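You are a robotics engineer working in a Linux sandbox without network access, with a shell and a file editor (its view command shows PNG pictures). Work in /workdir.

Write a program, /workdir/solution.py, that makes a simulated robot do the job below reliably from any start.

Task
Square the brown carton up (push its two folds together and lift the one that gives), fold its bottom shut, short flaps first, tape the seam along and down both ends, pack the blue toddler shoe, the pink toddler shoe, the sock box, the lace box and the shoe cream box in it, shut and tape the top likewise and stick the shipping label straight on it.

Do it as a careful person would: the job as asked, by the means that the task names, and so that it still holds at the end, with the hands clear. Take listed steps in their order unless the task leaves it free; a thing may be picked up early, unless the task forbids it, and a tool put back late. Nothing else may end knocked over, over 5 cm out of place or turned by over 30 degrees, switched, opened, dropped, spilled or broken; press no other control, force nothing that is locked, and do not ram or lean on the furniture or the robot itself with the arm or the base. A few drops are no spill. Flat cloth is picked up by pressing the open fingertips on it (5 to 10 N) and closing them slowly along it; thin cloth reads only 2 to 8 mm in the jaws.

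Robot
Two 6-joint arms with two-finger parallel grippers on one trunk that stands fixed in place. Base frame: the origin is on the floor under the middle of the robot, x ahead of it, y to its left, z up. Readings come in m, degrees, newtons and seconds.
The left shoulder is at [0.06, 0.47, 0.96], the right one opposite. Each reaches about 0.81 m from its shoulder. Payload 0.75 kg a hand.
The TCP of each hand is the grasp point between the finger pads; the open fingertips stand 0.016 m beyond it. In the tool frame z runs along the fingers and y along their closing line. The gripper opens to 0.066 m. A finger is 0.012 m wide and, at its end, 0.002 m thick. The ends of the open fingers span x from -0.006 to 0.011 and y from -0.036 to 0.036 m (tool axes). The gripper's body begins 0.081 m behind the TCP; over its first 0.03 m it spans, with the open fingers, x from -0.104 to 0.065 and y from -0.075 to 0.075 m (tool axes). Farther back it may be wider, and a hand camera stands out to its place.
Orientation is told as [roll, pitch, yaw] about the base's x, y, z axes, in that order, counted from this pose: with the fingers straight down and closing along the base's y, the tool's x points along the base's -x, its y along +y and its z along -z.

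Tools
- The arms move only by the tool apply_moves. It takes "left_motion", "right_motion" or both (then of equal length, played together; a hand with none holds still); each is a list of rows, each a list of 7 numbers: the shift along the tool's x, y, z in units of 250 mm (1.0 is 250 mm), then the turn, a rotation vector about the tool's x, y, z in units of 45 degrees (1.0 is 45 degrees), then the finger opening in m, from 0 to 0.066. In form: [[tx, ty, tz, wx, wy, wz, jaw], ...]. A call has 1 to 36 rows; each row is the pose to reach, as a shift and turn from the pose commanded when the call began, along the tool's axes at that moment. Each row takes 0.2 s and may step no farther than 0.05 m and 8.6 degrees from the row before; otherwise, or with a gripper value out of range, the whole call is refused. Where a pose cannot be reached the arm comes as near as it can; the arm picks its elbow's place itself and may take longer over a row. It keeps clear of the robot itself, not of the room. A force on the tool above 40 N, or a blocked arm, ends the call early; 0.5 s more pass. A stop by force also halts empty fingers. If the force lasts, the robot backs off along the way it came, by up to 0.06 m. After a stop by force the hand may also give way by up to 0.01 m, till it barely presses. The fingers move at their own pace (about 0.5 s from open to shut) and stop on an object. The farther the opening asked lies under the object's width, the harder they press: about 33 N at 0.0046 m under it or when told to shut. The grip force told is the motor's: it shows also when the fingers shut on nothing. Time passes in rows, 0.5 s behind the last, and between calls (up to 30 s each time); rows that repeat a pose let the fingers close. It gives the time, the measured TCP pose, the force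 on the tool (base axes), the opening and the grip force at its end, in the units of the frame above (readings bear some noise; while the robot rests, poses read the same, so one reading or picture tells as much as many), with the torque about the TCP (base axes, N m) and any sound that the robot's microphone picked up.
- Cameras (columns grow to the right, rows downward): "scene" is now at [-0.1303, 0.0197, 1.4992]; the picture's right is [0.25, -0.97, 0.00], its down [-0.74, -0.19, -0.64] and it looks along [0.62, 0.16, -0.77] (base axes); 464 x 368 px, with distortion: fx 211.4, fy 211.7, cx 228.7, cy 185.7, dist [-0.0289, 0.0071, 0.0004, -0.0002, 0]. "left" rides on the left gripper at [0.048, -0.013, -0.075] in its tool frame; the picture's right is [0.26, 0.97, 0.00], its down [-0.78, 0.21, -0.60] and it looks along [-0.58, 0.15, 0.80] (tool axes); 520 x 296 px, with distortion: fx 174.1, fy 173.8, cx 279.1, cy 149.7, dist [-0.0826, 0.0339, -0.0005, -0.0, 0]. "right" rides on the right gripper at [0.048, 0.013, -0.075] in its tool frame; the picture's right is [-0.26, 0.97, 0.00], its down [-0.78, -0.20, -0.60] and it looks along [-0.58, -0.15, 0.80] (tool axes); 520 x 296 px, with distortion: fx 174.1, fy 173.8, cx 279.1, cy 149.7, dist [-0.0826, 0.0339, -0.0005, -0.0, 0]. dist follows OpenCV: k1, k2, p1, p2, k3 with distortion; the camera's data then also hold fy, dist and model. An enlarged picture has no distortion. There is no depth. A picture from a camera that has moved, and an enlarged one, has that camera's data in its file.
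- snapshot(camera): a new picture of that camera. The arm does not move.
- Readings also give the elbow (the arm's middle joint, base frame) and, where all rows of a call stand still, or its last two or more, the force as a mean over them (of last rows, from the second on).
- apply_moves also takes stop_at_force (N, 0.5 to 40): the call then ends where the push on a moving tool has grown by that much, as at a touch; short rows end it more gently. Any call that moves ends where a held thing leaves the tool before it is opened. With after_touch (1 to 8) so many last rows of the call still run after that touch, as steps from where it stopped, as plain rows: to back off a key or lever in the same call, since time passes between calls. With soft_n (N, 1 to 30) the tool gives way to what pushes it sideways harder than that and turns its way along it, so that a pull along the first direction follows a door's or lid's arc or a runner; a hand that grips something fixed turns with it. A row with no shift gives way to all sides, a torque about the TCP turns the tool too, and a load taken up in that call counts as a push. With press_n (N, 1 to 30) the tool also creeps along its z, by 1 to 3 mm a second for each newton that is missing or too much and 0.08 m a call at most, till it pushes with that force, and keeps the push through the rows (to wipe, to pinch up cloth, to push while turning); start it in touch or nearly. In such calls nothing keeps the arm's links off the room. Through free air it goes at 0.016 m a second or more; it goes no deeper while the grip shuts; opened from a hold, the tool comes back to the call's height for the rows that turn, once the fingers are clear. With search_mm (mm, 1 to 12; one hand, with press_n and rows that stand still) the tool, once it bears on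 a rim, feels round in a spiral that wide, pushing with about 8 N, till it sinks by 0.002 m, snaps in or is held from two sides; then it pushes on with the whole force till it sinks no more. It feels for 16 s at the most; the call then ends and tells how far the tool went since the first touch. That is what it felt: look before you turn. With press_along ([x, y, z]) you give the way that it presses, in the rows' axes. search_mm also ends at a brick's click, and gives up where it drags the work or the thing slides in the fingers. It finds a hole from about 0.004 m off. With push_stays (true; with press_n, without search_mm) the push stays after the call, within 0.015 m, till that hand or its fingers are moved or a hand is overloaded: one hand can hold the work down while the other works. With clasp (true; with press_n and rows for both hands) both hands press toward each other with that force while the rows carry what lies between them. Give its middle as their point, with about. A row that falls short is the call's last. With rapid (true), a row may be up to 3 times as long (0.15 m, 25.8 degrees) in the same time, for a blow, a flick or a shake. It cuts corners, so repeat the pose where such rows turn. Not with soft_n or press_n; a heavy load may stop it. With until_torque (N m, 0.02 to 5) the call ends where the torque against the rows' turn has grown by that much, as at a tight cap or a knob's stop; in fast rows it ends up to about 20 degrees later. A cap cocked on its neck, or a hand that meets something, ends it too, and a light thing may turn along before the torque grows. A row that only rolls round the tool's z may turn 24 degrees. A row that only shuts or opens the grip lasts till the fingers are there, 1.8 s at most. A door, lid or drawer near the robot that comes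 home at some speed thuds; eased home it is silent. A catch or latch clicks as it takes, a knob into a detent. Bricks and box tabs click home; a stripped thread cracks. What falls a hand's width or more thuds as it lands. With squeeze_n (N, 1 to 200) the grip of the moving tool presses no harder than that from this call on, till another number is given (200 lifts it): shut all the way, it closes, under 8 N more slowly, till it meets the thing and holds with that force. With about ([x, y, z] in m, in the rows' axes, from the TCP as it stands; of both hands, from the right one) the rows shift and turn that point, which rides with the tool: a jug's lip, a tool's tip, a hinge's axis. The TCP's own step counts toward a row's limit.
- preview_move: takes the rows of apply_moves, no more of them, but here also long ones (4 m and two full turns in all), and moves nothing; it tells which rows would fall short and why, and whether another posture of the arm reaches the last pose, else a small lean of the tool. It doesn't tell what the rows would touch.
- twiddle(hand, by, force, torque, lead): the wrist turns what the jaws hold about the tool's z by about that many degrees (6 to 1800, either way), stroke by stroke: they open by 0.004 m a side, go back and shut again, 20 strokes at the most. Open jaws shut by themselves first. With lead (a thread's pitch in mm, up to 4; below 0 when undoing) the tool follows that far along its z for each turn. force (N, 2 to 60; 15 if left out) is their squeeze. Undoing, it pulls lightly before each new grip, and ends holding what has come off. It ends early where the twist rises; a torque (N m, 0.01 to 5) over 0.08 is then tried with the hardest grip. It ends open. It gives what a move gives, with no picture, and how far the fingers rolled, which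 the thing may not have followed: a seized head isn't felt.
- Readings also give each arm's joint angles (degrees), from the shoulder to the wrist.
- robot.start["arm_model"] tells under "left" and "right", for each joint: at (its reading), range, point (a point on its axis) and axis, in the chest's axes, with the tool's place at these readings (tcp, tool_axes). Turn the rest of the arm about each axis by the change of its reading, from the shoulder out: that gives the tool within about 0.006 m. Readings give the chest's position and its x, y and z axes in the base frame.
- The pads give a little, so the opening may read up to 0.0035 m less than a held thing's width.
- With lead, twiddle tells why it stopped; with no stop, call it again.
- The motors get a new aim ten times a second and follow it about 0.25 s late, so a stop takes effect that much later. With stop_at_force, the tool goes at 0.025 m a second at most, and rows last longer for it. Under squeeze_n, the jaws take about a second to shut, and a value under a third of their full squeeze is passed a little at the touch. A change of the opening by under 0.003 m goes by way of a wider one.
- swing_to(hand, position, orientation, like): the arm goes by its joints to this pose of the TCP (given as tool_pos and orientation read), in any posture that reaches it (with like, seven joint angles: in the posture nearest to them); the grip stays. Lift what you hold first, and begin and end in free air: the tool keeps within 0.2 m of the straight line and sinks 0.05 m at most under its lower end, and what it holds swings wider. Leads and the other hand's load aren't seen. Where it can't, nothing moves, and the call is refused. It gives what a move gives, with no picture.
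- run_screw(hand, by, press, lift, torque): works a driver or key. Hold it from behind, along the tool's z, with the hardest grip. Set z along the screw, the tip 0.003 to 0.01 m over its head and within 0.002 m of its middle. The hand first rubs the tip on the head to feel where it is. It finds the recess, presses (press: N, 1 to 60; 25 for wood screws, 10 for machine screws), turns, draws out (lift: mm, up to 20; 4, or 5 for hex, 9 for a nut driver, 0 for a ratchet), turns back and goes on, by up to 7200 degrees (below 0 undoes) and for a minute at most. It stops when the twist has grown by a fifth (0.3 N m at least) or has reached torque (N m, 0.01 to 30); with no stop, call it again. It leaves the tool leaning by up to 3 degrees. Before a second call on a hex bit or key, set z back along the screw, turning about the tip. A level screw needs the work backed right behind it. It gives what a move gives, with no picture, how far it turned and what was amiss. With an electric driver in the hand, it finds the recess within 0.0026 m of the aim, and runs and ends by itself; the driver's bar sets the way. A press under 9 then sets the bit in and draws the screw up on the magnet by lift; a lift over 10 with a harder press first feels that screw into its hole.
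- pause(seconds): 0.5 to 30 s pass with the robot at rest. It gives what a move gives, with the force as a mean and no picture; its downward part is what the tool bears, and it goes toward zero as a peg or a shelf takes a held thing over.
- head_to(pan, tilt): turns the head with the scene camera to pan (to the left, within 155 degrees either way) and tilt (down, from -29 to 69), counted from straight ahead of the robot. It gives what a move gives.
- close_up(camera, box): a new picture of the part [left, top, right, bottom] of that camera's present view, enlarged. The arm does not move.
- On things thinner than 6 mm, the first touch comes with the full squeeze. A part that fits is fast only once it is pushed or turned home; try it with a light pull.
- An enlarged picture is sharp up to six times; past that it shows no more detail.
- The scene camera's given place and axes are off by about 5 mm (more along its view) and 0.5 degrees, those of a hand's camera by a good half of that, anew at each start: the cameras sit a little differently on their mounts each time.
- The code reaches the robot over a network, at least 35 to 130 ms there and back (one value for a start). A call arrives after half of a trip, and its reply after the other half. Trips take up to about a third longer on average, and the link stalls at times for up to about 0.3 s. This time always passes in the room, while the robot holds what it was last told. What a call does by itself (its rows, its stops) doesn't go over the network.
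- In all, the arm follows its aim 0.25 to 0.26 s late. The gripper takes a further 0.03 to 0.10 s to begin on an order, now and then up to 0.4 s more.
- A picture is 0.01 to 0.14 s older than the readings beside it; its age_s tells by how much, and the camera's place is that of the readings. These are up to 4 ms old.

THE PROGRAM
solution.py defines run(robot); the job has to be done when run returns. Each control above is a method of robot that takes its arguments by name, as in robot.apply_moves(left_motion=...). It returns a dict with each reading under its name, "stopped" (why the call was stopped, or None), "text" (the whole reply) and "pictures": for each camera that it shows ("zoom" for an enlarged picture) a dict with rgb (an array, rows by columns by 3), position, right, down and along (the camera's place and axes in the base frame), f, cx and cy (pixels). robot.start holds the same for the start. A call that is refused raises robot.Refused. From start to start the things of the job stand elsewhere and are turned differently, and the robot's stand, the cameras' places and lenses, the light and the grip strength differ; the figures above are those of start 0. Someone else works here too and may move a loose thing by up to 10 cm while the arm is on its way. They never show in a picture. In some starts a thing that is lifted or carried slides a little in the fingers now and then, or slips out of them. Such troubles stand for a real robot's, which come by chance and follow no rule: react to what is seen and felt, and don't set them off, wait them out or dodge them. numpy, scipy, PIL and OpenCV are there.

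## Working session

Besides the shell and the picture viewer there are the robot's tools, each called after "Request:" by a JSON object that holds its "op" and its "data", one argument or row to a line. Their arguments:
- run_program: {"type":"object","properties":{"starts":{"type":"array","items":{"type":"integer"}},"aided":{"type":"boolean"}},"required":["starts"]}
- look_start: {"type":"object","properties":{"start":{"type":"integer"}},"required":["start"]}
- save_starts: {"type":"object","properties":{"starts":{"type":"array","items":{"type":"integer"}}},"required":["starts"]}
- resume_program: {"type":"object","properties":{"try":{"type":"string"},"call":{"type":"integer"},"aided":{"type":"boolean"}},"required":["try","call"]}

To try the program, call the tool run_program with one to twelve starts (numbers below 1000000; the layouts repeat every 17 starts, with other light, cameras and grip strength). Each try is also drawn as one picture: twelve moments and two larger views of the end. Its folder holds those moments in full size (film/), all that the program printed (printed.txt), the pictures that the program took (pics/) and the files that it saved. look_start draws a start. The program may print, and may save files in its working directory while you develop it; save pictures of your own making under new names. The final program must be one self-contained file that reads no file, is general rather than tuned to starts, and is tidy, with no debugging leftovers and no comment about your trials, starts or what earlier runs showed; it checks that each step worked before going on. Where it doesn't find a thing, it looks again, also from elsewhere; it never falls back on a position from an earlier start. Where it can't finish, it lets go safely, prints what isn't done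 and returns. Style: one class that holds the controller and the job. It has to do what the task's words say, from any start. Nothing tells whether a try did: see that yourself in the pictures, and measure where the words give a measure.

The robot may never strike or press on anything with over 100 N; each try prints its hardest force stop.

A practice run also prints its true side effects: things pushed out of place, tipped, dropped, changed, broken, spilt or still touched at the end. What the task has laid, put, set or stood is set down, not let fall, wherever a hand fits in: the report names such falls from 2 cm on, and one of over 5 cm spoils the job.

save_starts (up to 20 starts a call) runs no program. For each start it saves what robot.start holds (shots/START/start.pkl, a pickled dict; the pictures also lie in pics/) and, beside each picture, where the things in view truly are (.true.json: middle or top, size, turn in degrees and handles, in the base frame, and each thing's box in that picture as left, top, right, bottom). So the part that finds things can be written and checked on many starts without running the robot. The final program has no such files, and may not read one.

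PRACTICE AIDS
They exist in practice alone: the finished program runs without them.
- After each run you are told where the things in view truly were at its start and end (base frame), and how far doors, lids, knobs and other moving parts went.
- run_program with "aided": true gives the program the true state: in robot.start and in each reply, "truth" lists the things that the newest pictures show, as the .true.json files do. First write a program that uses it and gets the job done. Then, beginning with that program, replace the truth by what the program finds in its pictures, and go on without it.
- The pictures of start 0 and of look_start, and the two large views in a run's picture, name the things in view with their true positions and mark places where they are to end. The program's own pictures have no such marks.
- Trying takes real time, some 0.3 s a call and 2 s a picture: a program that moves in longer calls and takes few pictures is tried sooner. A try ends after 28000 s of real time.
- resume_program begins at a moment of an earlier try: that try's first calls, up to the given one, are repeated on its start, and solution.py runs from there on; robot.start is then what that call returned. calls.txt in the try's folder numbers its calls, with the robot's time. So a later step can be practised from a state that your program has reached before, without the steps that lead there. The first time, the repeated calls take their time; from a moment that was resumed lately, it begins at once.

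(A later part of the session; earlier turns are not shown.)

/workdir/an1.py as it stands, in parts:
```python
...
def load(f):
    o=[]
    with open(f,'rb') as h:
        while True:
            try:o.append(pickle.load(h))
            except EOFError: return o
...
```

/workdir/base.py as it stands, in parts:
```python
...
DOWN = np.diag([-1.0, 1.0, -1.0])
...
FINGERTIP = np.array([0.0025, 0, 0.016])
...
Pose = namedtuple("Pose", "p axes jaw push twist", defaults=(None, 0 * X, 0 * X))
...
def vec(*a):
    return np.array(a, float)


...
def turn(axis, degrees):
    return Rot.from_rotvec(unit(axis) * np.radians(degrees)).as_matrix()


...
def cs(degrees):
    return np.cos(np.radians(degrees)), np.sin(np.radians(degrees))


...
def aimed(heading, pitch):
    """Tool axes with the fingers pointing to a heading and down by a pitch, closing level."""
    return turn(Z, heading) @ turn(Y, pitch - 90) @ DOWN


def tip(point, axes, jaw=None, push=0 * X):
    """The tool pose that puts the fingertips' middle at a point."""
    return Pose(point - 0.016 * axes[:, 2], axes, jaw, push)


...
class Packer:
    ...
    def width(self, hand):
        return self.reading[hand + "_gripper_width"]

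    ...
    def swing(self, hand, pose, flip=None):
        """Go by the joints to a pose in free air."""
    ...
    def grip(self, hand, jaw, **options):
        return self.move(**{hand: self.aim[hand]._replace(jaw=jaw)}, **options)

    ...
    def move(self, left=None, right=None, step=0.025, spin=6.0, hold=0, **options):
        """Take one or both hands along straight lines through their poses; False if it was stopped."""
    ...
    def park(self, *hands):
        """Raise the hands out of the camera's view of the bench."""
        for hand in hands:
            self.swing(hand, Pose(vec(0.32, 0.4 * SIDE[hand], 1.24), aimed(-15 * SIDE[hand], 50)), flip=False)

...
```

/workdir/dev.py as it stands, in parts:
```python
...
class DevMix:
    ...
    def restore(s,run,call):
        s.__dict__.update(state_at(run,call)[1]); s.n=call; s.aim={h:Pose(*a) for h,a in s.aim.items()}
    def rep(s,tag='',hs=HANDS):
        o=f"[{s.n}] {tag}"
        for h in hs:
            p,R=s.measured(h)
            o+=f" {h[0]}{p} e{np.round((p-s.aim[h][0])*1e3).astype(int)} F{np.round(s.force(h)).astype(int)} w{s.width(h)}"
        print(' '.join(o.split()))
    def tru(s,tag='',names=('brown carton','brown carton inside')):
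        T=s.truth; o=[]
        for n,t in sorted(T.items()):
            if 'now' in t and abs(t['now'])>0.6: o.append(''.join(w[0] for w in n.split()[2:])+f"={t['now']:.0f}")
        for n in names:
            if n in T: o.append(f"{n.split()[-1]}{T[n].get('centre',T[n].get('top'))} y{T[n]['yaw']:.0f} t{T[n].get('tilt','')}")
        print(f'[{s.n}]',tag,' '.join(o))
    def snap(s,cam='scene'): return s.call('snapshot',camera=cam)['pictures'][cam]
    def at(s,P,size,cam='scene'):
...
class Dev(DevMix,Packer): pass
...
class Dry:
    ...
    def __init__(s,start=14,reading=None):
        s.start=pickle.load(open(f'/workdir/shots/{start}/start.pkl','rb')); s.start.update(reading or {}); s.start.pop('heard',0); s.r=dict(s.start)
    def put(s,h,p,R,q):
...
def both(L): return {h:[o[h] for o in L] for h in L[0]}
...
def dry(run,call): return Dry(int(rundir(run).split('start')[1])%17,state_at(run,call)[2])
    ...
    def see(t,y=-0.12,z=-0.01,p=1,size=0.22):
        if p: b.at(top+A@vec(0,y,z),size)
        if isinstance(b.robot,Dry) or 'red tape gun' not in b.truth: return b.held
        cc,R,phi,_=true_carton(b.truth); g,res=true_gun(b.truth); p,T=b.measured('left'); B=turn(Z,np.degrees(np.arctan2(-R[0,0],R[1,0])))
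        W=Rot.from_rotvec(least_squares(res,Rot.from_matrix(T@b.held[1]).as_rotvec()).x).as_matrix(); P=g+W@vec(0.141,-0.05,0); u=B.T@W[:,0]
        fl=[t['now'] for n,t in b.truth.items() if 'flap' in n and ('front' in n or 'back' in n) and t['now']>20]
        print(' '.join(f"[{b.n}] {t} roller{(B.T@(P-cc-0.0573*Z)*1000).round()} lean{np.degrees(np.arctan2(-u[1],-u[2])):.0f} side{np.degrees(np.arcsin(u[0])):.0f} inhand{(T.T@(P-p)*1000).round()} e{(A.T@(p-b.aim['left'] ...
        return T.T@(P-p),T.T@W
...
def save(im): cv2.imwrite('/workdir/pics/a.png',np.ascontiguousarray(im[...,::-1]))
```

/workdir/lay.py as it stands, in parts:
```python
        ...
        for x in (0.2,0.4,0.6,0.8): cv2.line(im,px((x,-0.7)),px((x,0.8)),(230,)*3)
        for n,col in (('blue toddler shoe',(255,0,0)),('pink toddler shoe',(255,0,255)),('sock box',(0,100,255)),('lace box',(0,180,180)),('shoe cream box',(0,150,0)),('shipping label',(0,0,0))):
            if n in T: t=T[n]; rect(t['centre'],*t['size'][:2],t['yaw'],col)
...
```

View /workdir/pics/a.png

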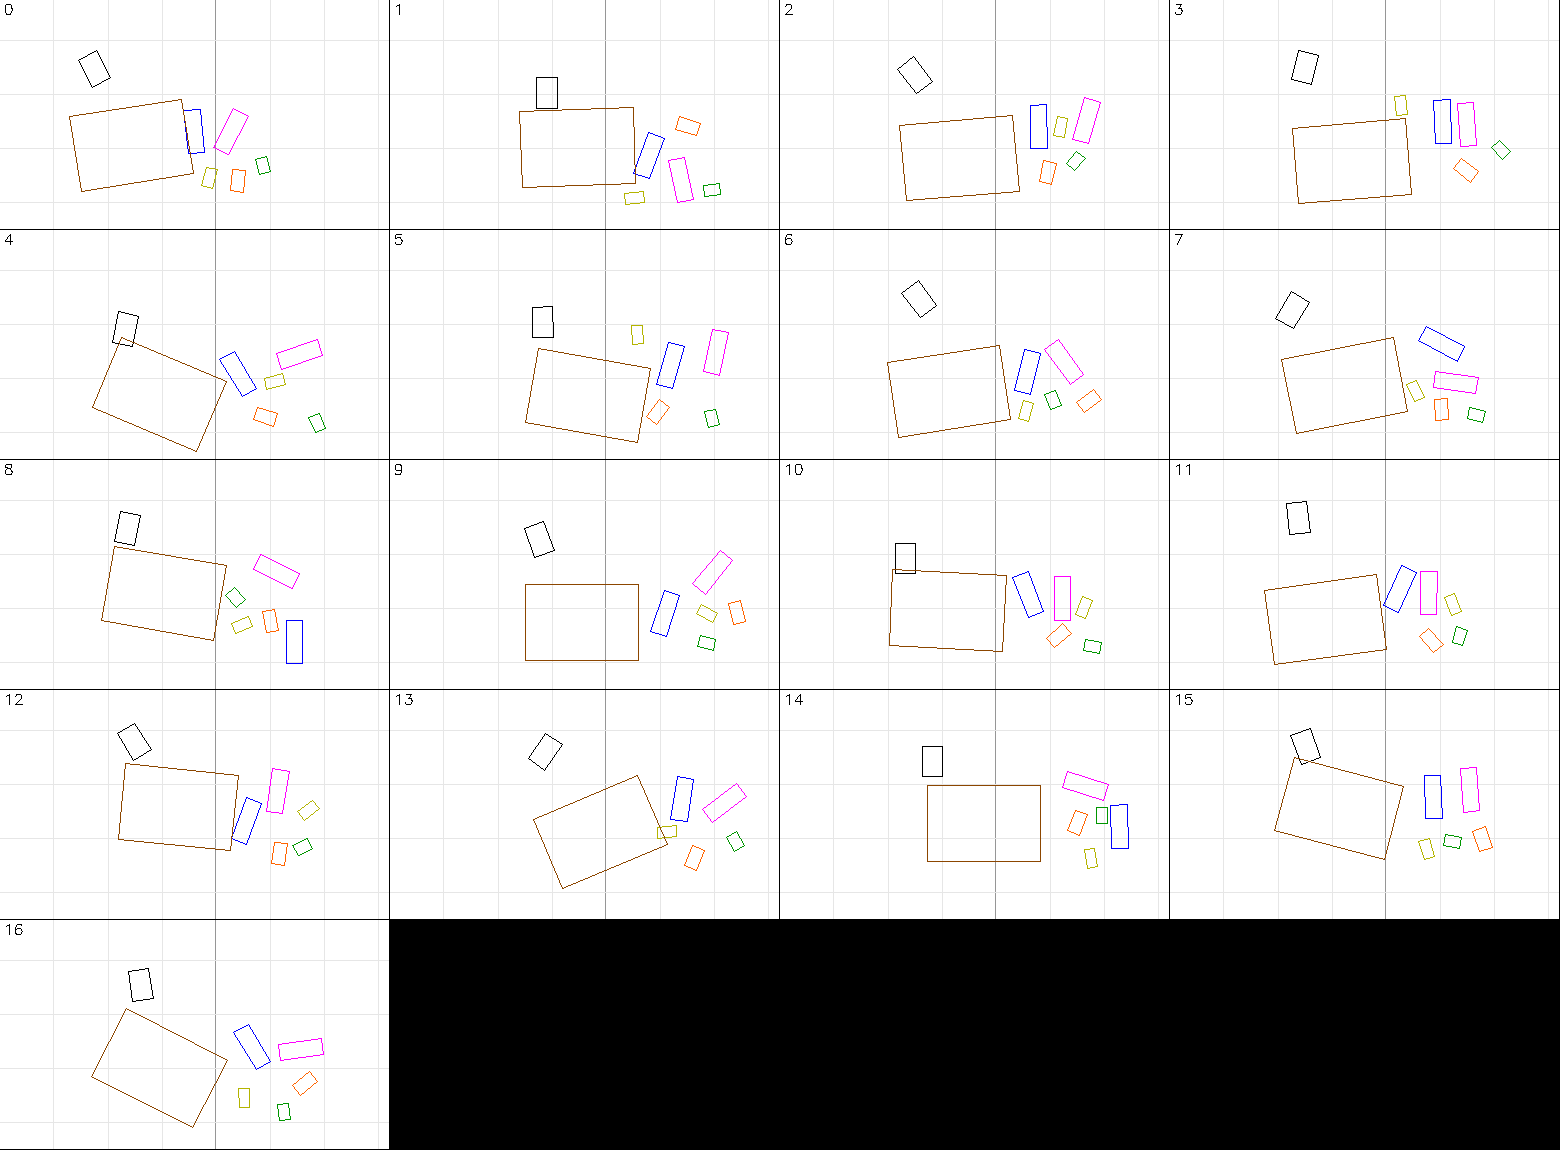

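```bash
cd /workdir && ls runs/024_start14 runs/012_start14; for r in 012 015 021 024; do echo == $r; cat runs/${r}_start14/*.py 2>/dev/null | tail -n +3 | cut -c1-220; done | head -90
```

```text
runs/012_start14:
calls.txt
film
film.png
log.pkl
pics
printed.txt
solution.py

runs/024_start14:
calls.txt
film
film.png
pics
printed.txt
solution.py
state.pkl
== 012
from lib import *
def run(robot):
    b=Bot(robot); t0=time.time()
    C=V(0.45,0.07,0.8)
    def see(tag): b.rep(tag); b.at(C,0.65); tru(b)
    x=0.455
    RL=frame(V(0,0,-1),Y); RR=frame(V(0,0.55,-1),-X)
    def low(p): return tip(p,RR,0.05)
    b.move(left=tip((x,0.275,0.85),RL,0),right=low((x,-0.185,0.85)))
    b.swing('left',*tip((x,0.275,0.8),RL)[:2]); b.swing('right',*low((x,-0.185,0.8))[:2])
    L=tip((x,0.265,0.739),RL,0)
    b.move(left=L,right=low((x,-0.185,0.748)),step=0.015)
    def arc(a,r=0.165): return low((x,0.015-r*np.cos(np.radians(a)),0.748+r*np.sin(np.radians(a))))
    b.move(left=L,right=arc(0),step=0.005)
    for f,a in ((8,0),(10,14),(14,14),(18,16),(22,18)):
        b.move(left=push('left',L,-f*0.7*Y),right=push('right',arc(a),f*Y),step=0.01); see(f)
        if b.truth.get('brown carton left wall',{'now':0})['now']>15: break
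    b.move(left=L,right=arc(45,0.155),step=0.01); see('35')
== 015
from lib import *
def run(robot):
    b=Bot(robot); resync(b,12)
    C=V(0.45,0.10,0.83)
    def ang(): return [b.truth[f'brown carton {w} wall']['now'] for w in ('left','right','back') if f'brown carton {w} wall' in b.truth][:1]
    def see(tag): print(b.n,tag,ang(),b.truth['brown carton inside']['top'],b.last['right_tool_pos'],b.last['right_wrist_force'])
    x=0.46
    RR=frame(V(0,1,-1),-X)
    def low(p): return tip(p,RR,0.05)
    b.at(C,0.65)
    def arc(a,r=0.165,y=0.02): return low((x,y-r*np.cos(np.radians(a)),0.753+r*np.sin(np.radians(a))))
    RL=frame(V(0,-2.7,-1),Y)
    b.move(left=tip((x,0.275,0.745),frame(V(0,-0.8,-1),Y),0),right=arc(40,0.172))
    b.move(left=tip((x,0.27,0.79),RL,0),right=arc(75,0.17),step=0.02); see('L')
    x=0.42
    b.move(left=tip((x,0.15,0.785),RL,0),right=arc(75,0.17,-0.1),step=0.02); see('L')
    b.move(right=[arc(a,0.17,-0.1) for a in range(75,116,5)],step=0.02); see(115)
    b.at(C,0.65)
    b.move(left=[tip((x,0.15,0.785),RL,0),tip((x,0.2,0.81),RL,0),tip((x,0.33,0.85),RL,0)],right=[arc(a,0.165,-0.1) for a in (118,120,122)],step=0.02); see(125)
    for A in (125,140,165):
        b.move(right=[arc(a,0.165,-0.1) for a in range(120,A+1,5)],step=0.02); see(A)
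    b.at(C,0.65)
    for A in range(150,29,-15):
        b.move(right=[arc(A,0.17,-0.1)],step=0.02); see(A)
    b.at(C,0.65)
    b.call('pause',seconds=20); see('wait')
== 021
from dev import *
def pinch(c,A,out,jaw,lean=20):
    # A: columns: toward top, toward left, up when lying
    R=A@frame(vec(cs(lean)[0],0,-cs(lean)[1]),Y)
    return {h:(c+A@vec(-out,g*0.127,0),R,jaw) for h,g in SIDE.items()}
def both(L): return {h:[o[h] for o in L] for h in HANDS}
def run(robot):
    b=Dev(robot)
    C=vec(0.4,0.10,0.9)
    def see(t): b.at(C,0.65); b.tc(t); b.rep()
    c=vec(0.473,0.084,0.835); A=turn(Z,-2)
    b.move(**{h:(b.aim[h][0]+0.15*Z,b.aim[h][1]) for h in HANDS})
    o=pinch(c+0.15*Z,A,0.2,0.05)
    for h in HANDS: b.swing(h,o[h],flip=False)
    b.move(**pinch(c,A,0.18,0.05))
    b.move(**pinch(c,A,0.11,0.05),step=0.015)
    b.move(**pinch(c,A,0.11,0)); see('pinch')
    D=vec(0.33,0.08,0.835)
    b.move(**both([pinch(c+(D-c)*t+Z*(vec(0.088,0.141)@cs(90*t)-0.088+0.02),turn(Y,90*t),0.11,0) for t in np.linspace(0,1,10)]),step=0.02,spin=5); see('turned')
    D[2]=0.885
    b.move(**pinch(D,turn(Y,90),0.11,0),step=0.01); see('down')
    b.move(**pinch(D,turn(Y,90),0.11,0.05)); see('free')
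    b.move(**pinch(D,turn(Y,90),0.19,0.05,0)); see('up')
if __name__=='__main__': run(Dry(14,states(20)[0][2]))
== 024
from dev import *
def aimed(az,pitch): return turn(Z,az)@frame(vec(cs(pitch)[0],0,-cs(pitch)[1]),Y)
def pinch(c,A,out,jaw,lean=16):
    R=A@aimed(0,lean)
    return {h:Pose(c+A@vec(-out,g*0.127,0),R,jaw) for h,g in SIDE.items()}
AZ={'left':-100,'right':60}
def short(c,A,a,r,pitch,F=0):
    return {h:tip(c+A@vec(0,g*(0.127-r*cs(a)[1]+0.005*cs(a)[0]),0.052+r*cs(a)[0]+0.008*cs(a)[1]),aimed(AZ[h],pitch),0,-F*A@vec(0,g*cs(a)[0],cs(a)[1])) for h,g in SIDE.items()}
def run(robot):
    b=Dev(robot)
    C=vec(0.38,0.08,0.92)
    def see(t,p=1):
        if p: b.at(C,0.6)
        b.rep(); c,R=b.tc(t); return (c,turn(Z,np.degrees(np.arctan2(-R[0,0],R[1,0])))) if not hasattr(robot,'dry') else (vec(0.36,0.08,0.881),turn(Z,-40))
    c=vec(0.473,0.084,0.828); A=turn(Z,-2)
    b.move(**{h:b.shifted(h,0.15*Z) for h in HANDS})
    o=pinch(c+0.15*Z,A,0.21,0.066)
    for h in HANDS: b.swing(h,o[h],flip=False)
```

```bash
cd /workdir && tail -n 14 runs/024_start14/solution.py | cut -c1-200; python3 - <<'EOF'
from dev import *
ims=[]
for r,s in ((50,14),(50,3),(45,1),(44,0)):
    room,S,D=pickle.load(open(f'runs/0{r}_start{s}/cal.pkl','rb')); print(S[2].rgb.shape); ims.append(S[2].rgb)
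save(np.vstack([np.hstack(ims[:2]),np.hstack(ims[2:])]))
EOF
```

```text
    b.move(**pinch(c,A,0.18,0.066)); see('front')
    b.move(**pinch(c,A,0.115,0.066),step=0.015); see('in',0)
    b.move(**pinch(c,A,0.115,0)); see('pinch',0)
    D=vec(0.35,0.09,0.828)
    b.move(**both([pinch(c+(D-c)*t+Z*(vec(0.088,0.141)@cs(90*t)-0.088+0.02),turn(Z,-40*t)@turn(Y,90*t),0.115,0,16-6*t) for t in np.linspace(0,1,10)]),step=0.02,spin=5)
    D[2]=0.886; A=turn(Z,-40)@turn(Y,90)
    b.move(**pinch(D,A,0.115,0,10),step=0.01); see('down')
    b.move(**pinch(D,A,0.115,0.06,10))
    b.move(**pinch(D,A,0.175,0.06,3)); c,A=see('up')
    b.move(**short(c+0.08*Z,A,-50,0.08,45))
    b.move(**short(c,A,-20,0.065,45))
    b.move(**both([short(c,A,a,r,45+a/6,F) for a,r,F in ((0,0.06,0),(30,0.06,3),(60,0.055,4),(90,0.045,4),(115,0.04,4),(135,0.04,4))]),step=0.008,hold=10); see('over')
    b.move(**both([short(c,A,a,0.07,60) for a in (90,30)]+[short(c+0.05*Z,A,0,0.07,60)])); see('rel')
if __name__=='__main__': run(dry(20,0))
(374, 464, 3)
(374, 464, 3)
(374, 464, 3)
(374, 464, 3)
```

View /workdir/pics/a.png

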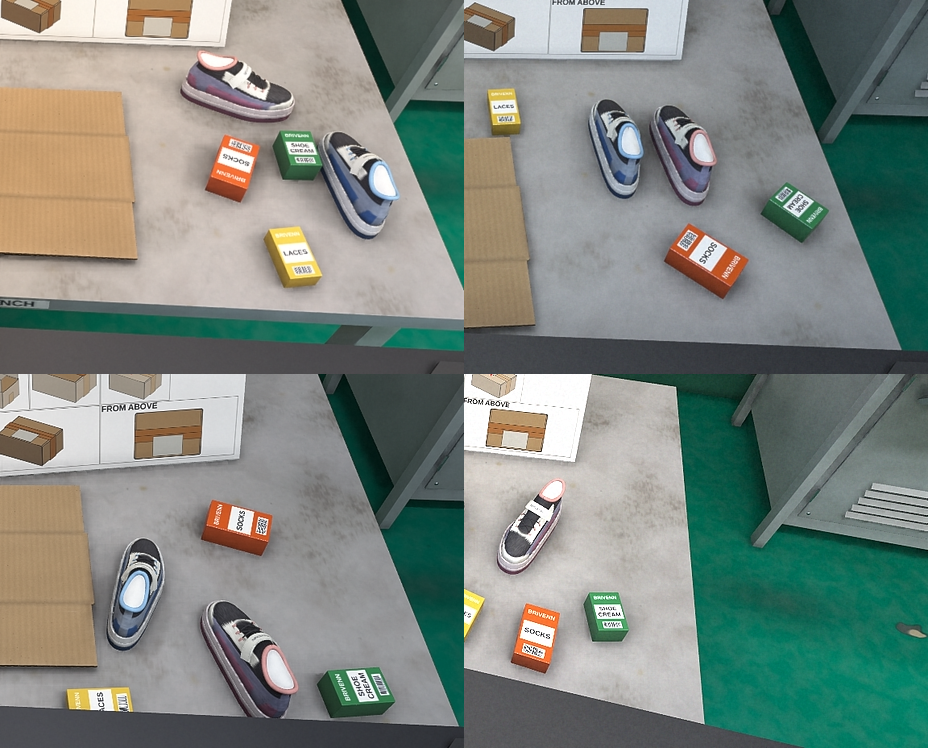

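```bash
cd /workdir && cat > solution.py <<'EOF'
import sys
sys.path.insert(0,'/workdir')
from dev import *
AT=55,166
def clasp(c,A,gap=0,F=0):
    n=A[:,1]; R=A@aimed(90,30); L=A@aimed(-70,30); c=c+0.03*Z
    return dict(right=Pose(c-(0.132+gap)*n-R@FINGERTIP,R,0.066,F*n),left=Pose(c+(0.132+gap)*n-L@FINGERTIP,L,0,-F*n))
GOODS={'lace box':((0.327,-0.352),9,(0.07,0.04,0.024),-0.01,65,28,0.072),'shoe cream box':((0.485,-0.392),1,(0.06,0.042,0.034),-0.01,75,-28,0.072),'sock box':((0.459,-0.301),-22,(0.08,0.048,0.032),-0.008,70,0,0.07),
 'blue toddler shoe':((0.444,-0.457),1,(0.16,0.055,0.083),-0.02,95,22,-0.056),'pink toddler shoe':((0.594,-0.331),-108,(0.16,0.055,0.083),-0.02,95,-22,-0.056)}
def run(robot):
    b=Dev(robot); b.restore(*AT)
    c,A=b.see('',0)
    b.move(**both([clasp(c,A,0.012),clasp(c,A),clasp(c,A,0,9),clasp(c+0.02*Z,A,0,9)]),step=0.008)
    e=vec(0.36,0.03,0.797); B=turn(Z,-31)
    b.move(**both([clasp(e+0.02*Z,B,0,9),clasp(e,B,0,9),clasp(e,B),clasp(e+0.01*Z,B,0.02),clasp(e+0.2*Z,B,0.05)]),step=0.012)
    b.park('left'); b.swing('right',Pose(vec(0.35,-0.3,1.03),DOWN),flip=False); c,A=b.see('moved',0); floor=vec(*c[:2],0.748)
    for n,(xy,head,size,u,pitch,roll,y) in GOODS.items():
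        h=0.008 if size[0]<0.1 else 0.018; P=vec(*xy,0.74+h)+turn(Z,head)@X*u; T=aimed(head,pitch)
        b.move(right=[tip(vec(*P[:2],0.92),T,0.066),tip(P+0.08*Z,T)]); b.move(right=tip(P,T),step=0.012); b.grip('right',0); b.rep(n,['right'])
        b.move(right=tip(P+0.1*Z,T)); b.snap('right'); b.tru('',[n])
        R=A@turn(Y,-roll)@aimed(90,65 if size[0]<0.1 else 95); z=A.T@R[:,2]
        Q=floor+A@vec(0.098*z[0],y,h*cs(roll)[0]+size[1]/2*abs(cs(roll)[1])+0.002)
        b.move(right=[tip(vec(0.38,-0.25,0.99),aimed(head/2,80)),tip(vec(*Q[:2],0.99),R)]); b.move(right=tip(Q,R),step=0.012); b.rep('down',['right'])
        b.grip('right',min(0.066,b.width('right')+0.012)); b.at(c,0.4); b.move(right=tip(vec(*Q[:2],0.98),R),step=0.015); b.move(right=tip(vec(0.38,-0.25,0.99),aimed(0,80))); b.at(c,0.4); b.tru('',[n,'brown carton inside'])
if __name__=='__main__': run(dry(*AT))
EOF
python3 solution.py 2>&1 | grep -v "^\[[12]" | tail -7
```

```text
    ~~~~~~^^^^^^^^^^^^^^^^^^^^^^
  File "/workdir/base.py", line 219, in move
    orders = {h: self.orders(h, rows[h][1:] + rows[h][-1:] * hold) for h in ways}
                 ~~~~~~~~~~~^^^^^^^^^^^^^^^^^^^^^^^^^^^^^^^^^^^^^^
  File "/workdir/base.py", line 239, in orders
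    raise RuntimeError(f"the {hand} arm cannot follow its way at {np.round(pose.p, 3)} {np.round(before)} {q}")
RuntimeError: the right arm cannot follow its way at [ 0.313 -0.354  0.814] [  32.    6.  153. -112.   10.  133.] [ 31.492  -0.459 152.88  -68.353  10.099  88.724]
```

```bash
cd /workdir && python3 - <<'EOF'
s=open('solution.py').read()
s=s.replace("(0.327,-0.352),9,","(0.327,-0.352),189,").replace("b.move(right=[tip(vec(*P[:2],0.92),T,0.066),tip(P+0.08*Z,T)])","b.swing('right',tip(vec(*P[:2],0.88),T,0.066),flip=False); b.move(right=tip(P+0.08*Z,T))")
s=s.replace("b.move(right=[tip(vec(0.38,-0.25,0.99),aimed(head/2,80)),tip(vec(*Q[:2],0.99),R)])","b.swing('right',tip(vec(0.38,-0.28,0.99),aimed(30,80)),flip=False); b.move(right=tip(vec(*Q[:2],0.99),R))").replace("-108,(0.16,0.055,0.083),-0.02,95","-108,(0.16,0.055,0.083),-0.02,100")
open('solution.py','w').write(s)
EOF
python3 solution.py 2>&1 | grep -v "^\[[12]" | tail -7
```

```text
                                                                                              ~~~~~~^^^^^^^^^^^^^^^^^^^^^^^^^^^
  File "/workdir/base.py", line 219, in move
    orders = {h: self.orders(h, rows[h][1:] + rows[h][-1:] * hold) for h in ways}
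                 ~~~~~~~~~~~^^^^^^^^^^^^^^^^^^^^^^^^^^^^^^^^^^^^^^
  File "/workdir/base.py", line 239, in orders
    raise RuntimeError(f"the {hand} arm cannot follow its way at {np.round(pose.p, 3)} {np.round(before)} {q}")
RuntimeError: the right arm cannot follow its way at [ 0.344 -0.35   0.797] [  20.   25.  111.    5.   69. -172.] [  19.894   26.77   110.968    4.971   66.811 -172.106]
```

```bash
cd /workdir && sed -i 's/(0.327,-0.352),189,/(0.327,-0.352),184,/' solution.py; python3 solution.py 2>&1 | grep -v "^\[[12]" | tail -3
```

```text
  File "/workdir/base.py", line 239, in orders
    raise RuntimeError(f"the {hand} arm cannot follow its way at {np.round(pose.p, 3)} {np.round(before)} {q}")
RuntimeError: the right arm cannot follow its way at [0.436 0.039 1.004] [ 60.  49.  27. -24.  89.  13.] None
```

```bash
cd /workdir && sed -i 's/tip(vec(\*Q\[:2\],0.9[89]),R)/tip(vec(*Q[:2],0.985)-0.04*A[:,1]*(y>0),R)/g; s/e=vec(0.36,0.03,0.797)/e=vec(0.355,0.02,0.797)/' solution.py; python3 solution.py 2>&1 | grep -v "^\[[12]" | tail -3
```

```text
  File "/workdir/base.py", line 239, in orders
    raise RuntimeError(f"the {hand} arm cannot follow its way at {np.round(pose.p, 3)} {np.round(before)} {q}")
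RuntimeError: the right arm cannot follow its way at [0.417 0.036 0.999] [ 62.  43.  40. -26.  83.  17.] None
```

```bash
cd /workdir && sed -i "s/c,A=b.see('moved',0);/c,A=(e,B) if isinstance(robot,Dry) else b.see('moved',0);/" solution.py; python3 solution.py 2>&1 | grep -v "^\[[12]" | tail -3
```

```text
!! 241 right hand out of re row 6 (row 6: the arm would meet the robot's body; short by 0.004 m and 0.0 degrees)
!! 243 right hand out of re row 6 (row 6: the arm would meet the robot's body; short by 0.004 m and 0.0 degrees)
!! 244 right hand out of re row 6 (row 6: the arm would meet the robot's body; short by 0.004 m and 0.0 degrees)
```

```bash
cd /workdir && sed -i "s/s.start.pop('heard',0);/s.start={k:v for k,v in s.start.items() if k!='heard' and 'reach' not in k}; s.start['stopped']=None;/" dev.py; python3 solution.py 2>&1 | grep -v "^\[[12]" | tail -3
```

```text
  swing r [ 30  -3 105   0  68   0]
  swing r [ 13  42  56   8  75 119]
  swing r [ 30  -3 105   0  68   0]
```

Request:
{"op": "resume_program", "data": {
  "try": "055_start14",
  "call": 166,
  "aided": true
}}

```text
start 14: the program crashed; ended at 308 s after 12 calls; force stops 0; side effects: pk lace is still touched; picture: runs/056_start14/film.png
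truly, at the start (base frame, m): blue toddler shoe middle [0.444, -0.457, 0.781], turned 1.0 degrees; brown carton inside top [0.405, 0.13, 0.828], turned -90.0 degrees; pink toddler shoe middle [0.594, -0.331, 0.781], turned -108.0 degrees; sock box middle [0.459, -0.301, 0.756], turned 68.0 degrees; lace box middle [0.327, -0.352, 0.752], turned -81.0 degrees; shoe cream box middle [0.485, -0.392, 0.757], turned -89.0 degrees; shipping label middle [0.685, 0.235, 0.815], turned -90.0 degrees; brown carton back bottom flap middle [0.356, -0.04, 0.752], turned to 0.0 degrees (shut 90.0, open 0.0); brown carton front bottom flap middle [0.356, 0.13, 0.742], turned to 0.0 degrees (shut 90.0, open 0.0); brown carton right wall middle [0.455, -0.08, 0.745], turned to 2.0 degrees (shut 90.0, open 0.0); brown carton right bottom flap middle [0.36, -0.08, 0.745], turned to -0.0 degrees (shut 90.0, open 0.0); brown carton left bottom flap middle [0.36, 0.17, 0.749], turned to 0.0 degrees (shut 90.0, open 0.0); brown carton back wall middle [0.455, -0.04, 0.752], turned to 178.0 degrees (shut 90.0, open 0.0); brown carton left wall middle [0.455, 0.17, 0.749], turned to 2.0 degrees (shut 90.0, open 0.0); brown carton back top flap middle [0.554, -0.04, 0.752], turned to 0.0 degrees (shut 90.0, open 0.0); brown carton front top flap middle [0.554, 0.13, 0.742], turned to 0.0 degrees (shut 90.0, open 0.0)
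truly, at the end (base frame, m): brown carton middle [0.398, 0.001, 0.797], turned -139.0 degrees; blue toddler shoe middle [0.444, -0.457, 0.781], turned 1.0 degrees; brown carton inside top [0.342, 0.067, 0.748], turned -139.0 degrees; pink toddler shoe middle [0.594, -0.331, 0.781], turned -108.0 degrees; sock box middle [0.459, -0.301, 0.756], turned 68.0 degrees; lace box middle [0.397, -0.277, 0.993], turned 120.0 degrees; shoe cream box middle [0.485, -0.392, 0.757], turned -89.0 degrees; shipping label middle [0.685, 0.235, 0.815], turned -90.0 degrees; brown carton front top flap middle [0.398, 0.001, 0.896], turned to 0.6 degrees (shut 90.0, open 0.0); brown carton right top flap middle [0.243, -0.018, 0.892], turned to -0.0 degrees (shut 90.0, open 0.0); brown carton right wall middle [0.243, -0.018, 0.797], turned to 87.8 degrees (shut 90.0, open 0.0); brown carton right bottom flap middle [0.275, 0.011, 0.746], turned to 89.9 degrees (shut 90.0, open 0.0); brown carton front bottom flap middle [0.37, 0.034, 0.742], turned to 90.0 degrees (shut 90.0, open 0.0); brown carton back top flap middle [0.28, 0.128, 0.896], turned to -0.2 degrees (shut 90.0, open 0.0); brown carton left top flap middle [0.435, 0.147, 0.892], turned to 0.3 degrees (shut 90.0, open 0.0)
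truly, parts that move: brown carton back bottom flap turns from 90 (shut) to 0 (open) degrees: 0 at the start, 0 to 90.3 on the way, 90.1 at the end; brown carton front bottom flap turns from 90 (shut) to 0 (open) degrees: 0 at the start, 0 to 90.1 on the way, 90 at the end; brown carton right wall turns from 90 (shut) to 0 (open) degrees: 2 at the start, 2 to 87.8 on the way, 87.8 at the end; brown carton right bottom flap turns from 90 (shut) to 0 (open) degrees: -0 at the start, -0 to 90 on the way, 89.9 at the end; brown carton left bottom flap turns from 90 (shut) to 0 (open) degrees: 0 at the start, 0 to 89.9 on the way, 89.9 at the end; brown carton back wall turns from 90 (shut) to 0 (open) degrees: 178 at the start, 92.2 to 178 on the way, 92.2 at the end; brown carton left wall turns from 90 (shut) to 0 (open) degrees: 2 at the start, 2 to 87.8 on the way, 87.8 at the end; brown carton back top flap turns from 90 (shut) to 0 (open) degrees: 0 at the start, -0.2 to 0 on the way, -0.2 at the end
[166] l[0.485 0.242 0.815] e[ -22 -20 -193] F[-5 0 2] w0.0 r[0.263 0.004 0.811] e[ 23 24 -197] F[ 1 4 -3] w0.0659
[166]  c[0.384 0.116 0.797] yaw-46 ax[-0.  0.  1.] bbf=90 bw=92 lbf=90 lw=88 rbf=90 rw=88
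!! 167 right hand out of re row 1 (row 1: the arm would meet the robot's body; short by 0.011 m and 1.0 degrees)
[170] l[0.319 0.398 1.245] e[-1 -2 5] F[2 0 2] w0.0 r[ 0.351 -0.3 1.03 ] e[1 0 0] F[-3 -2 -1] w0.0659
[170] moved c[0.339 0.065 0.797] yaw-49 ax[-0.  0.  1.] fbf=90 rw=88
[174] lace box r[ 0.342 -0.352 0.761] e[-1 -1 -2] F[-1 0 1] w0.0382
[176]  fbf=90 rw=88 box[0.33, -0.357, 0.851] y-86 t1
Traceback (most recent call last):
  File "solution.py", line 23, in run
    b.swing('right',tip(vec(0.38,-0.28,0.99),aimed(30,80)),flip=False); b.move(right=tip(vec(*Q[:2],0.985)-0.04*A[:,1]*(y>0),R)); b.move(right=tip(Q,R),step=0.012); b.rep('down',['right'])
                                                                        ~~~~~~^^^^^^^^^^^^^^^^^^^^^^^^^^^^^^^^^^^^^^^^^^^^^^^^^^
  File "/workdir/base.py", line 219, in move
    orders = {h: self.orders(h, rows[h][1:] + rows[h][-1:] * hold) for h in ways}
                 ~~~~~~~~~~~^^^^^^^^^^^^^^^^^^^^^^^^^^^^^^^^^^^^^^
  File "/workdir/base.py", line 239, in orders
    raise RuntimeError(f"the {hand} arm cannot follow its way at {np.round(pose.p, 3)} {np.round(before)} {q}")
RuntimeError: the right arm cannot follow its way at [0.381 0.055 0.998] [ 68.  44.  41. -33.  84.  22.] None
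```

```bash
cd /workdir && sed 's/[a-z]*=[0-9]* //g' runs/056*/printed.txt | head -8| cut -c1-130; python3 mont.py - 5 330 'g:pics/2[1-9]*zoom.png'
```

```text
[166] l[0.485 0.242 0.815] e[ -22 -20 -193] F[-5 0 2] w0.0 r[0.263 0.004 0.811] e[ 23 24 -197] F[ 1 4 -3] w0.0659
[166]  c[0.384 0.116 0.797] yaw-46 ax[-0.  0.  1.] rw=88
!! 167 right hand out of re row 1 (row 1: the arm would meet the robot's body; short by 0.011 m and 1.0 degrees)
[170] l[0.319 0.398 1.245] e[-1 -2 5] F[2 0 2] w0.0 r[ 0.351 -0.3 1.03 ] e[1 0 0] F[-3 -2 -1] w0.0659
[170] moved c[0.339 0.065 0.797] yaw-49 ax[-0.  0.  1.] rw=88
[174] lace box r[ 0.342 -0.352 0.761] e[-1 -1 -2] F[-1 0 1] w0.0382
[176]  box[0.33, -0.357, 0.851] y-86 t1
Traceback (most recent call last):Traceback (most recent call last):
  File "/workdir/mont.py", line 17, in <module>
    h=max(i.shape[0] for i in ims); rows=-(-len(ims)//cols)
ValueError: max() iterable argument is empty
```

View /workdir/pics/a.png

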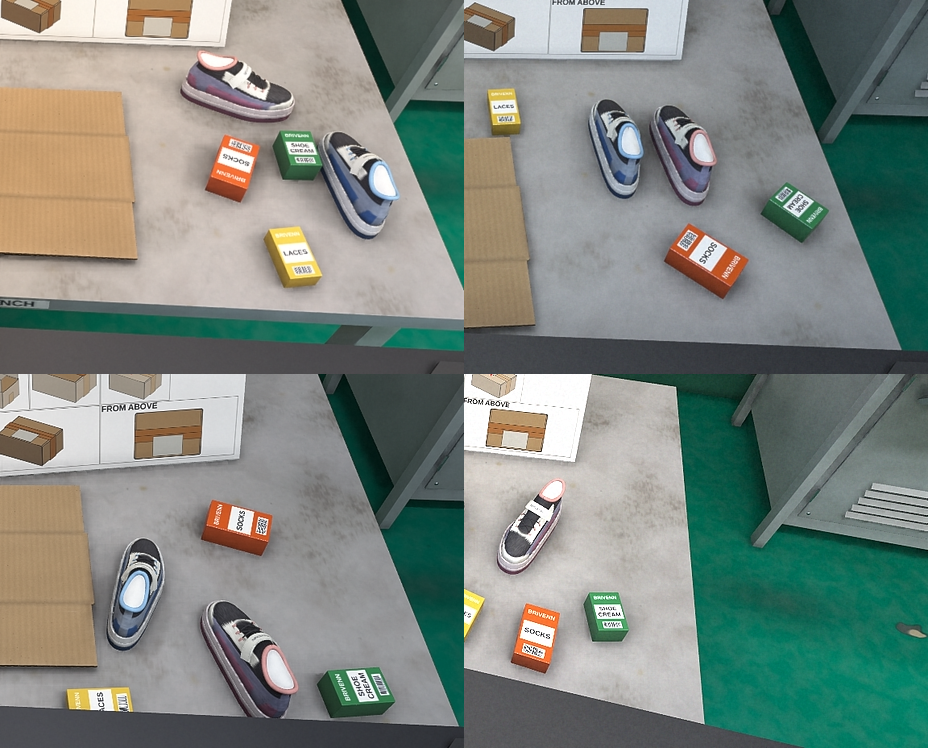

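```bash
cd /workdir && ls && wc -l base.py dev.py solution.py
```

```text
__pycache__
an1.py
an2.py
an3.py
an4.py
base.py
base_old.py
dev.py
exp25.py
exp26.py
exp29.py
exp32.py
exp33.py
exp34.py
exp38.py
exp49.py
exp51.py
exp52.py
exp54.py
exp55.py
lay.py
lib.py
mont.py
pics
runs
shots
solution.py
start0
t1.py
t2.py
t3.py
t4.py
  323 base.py
  159 dev.py
   25 solution.py
  507 total
```

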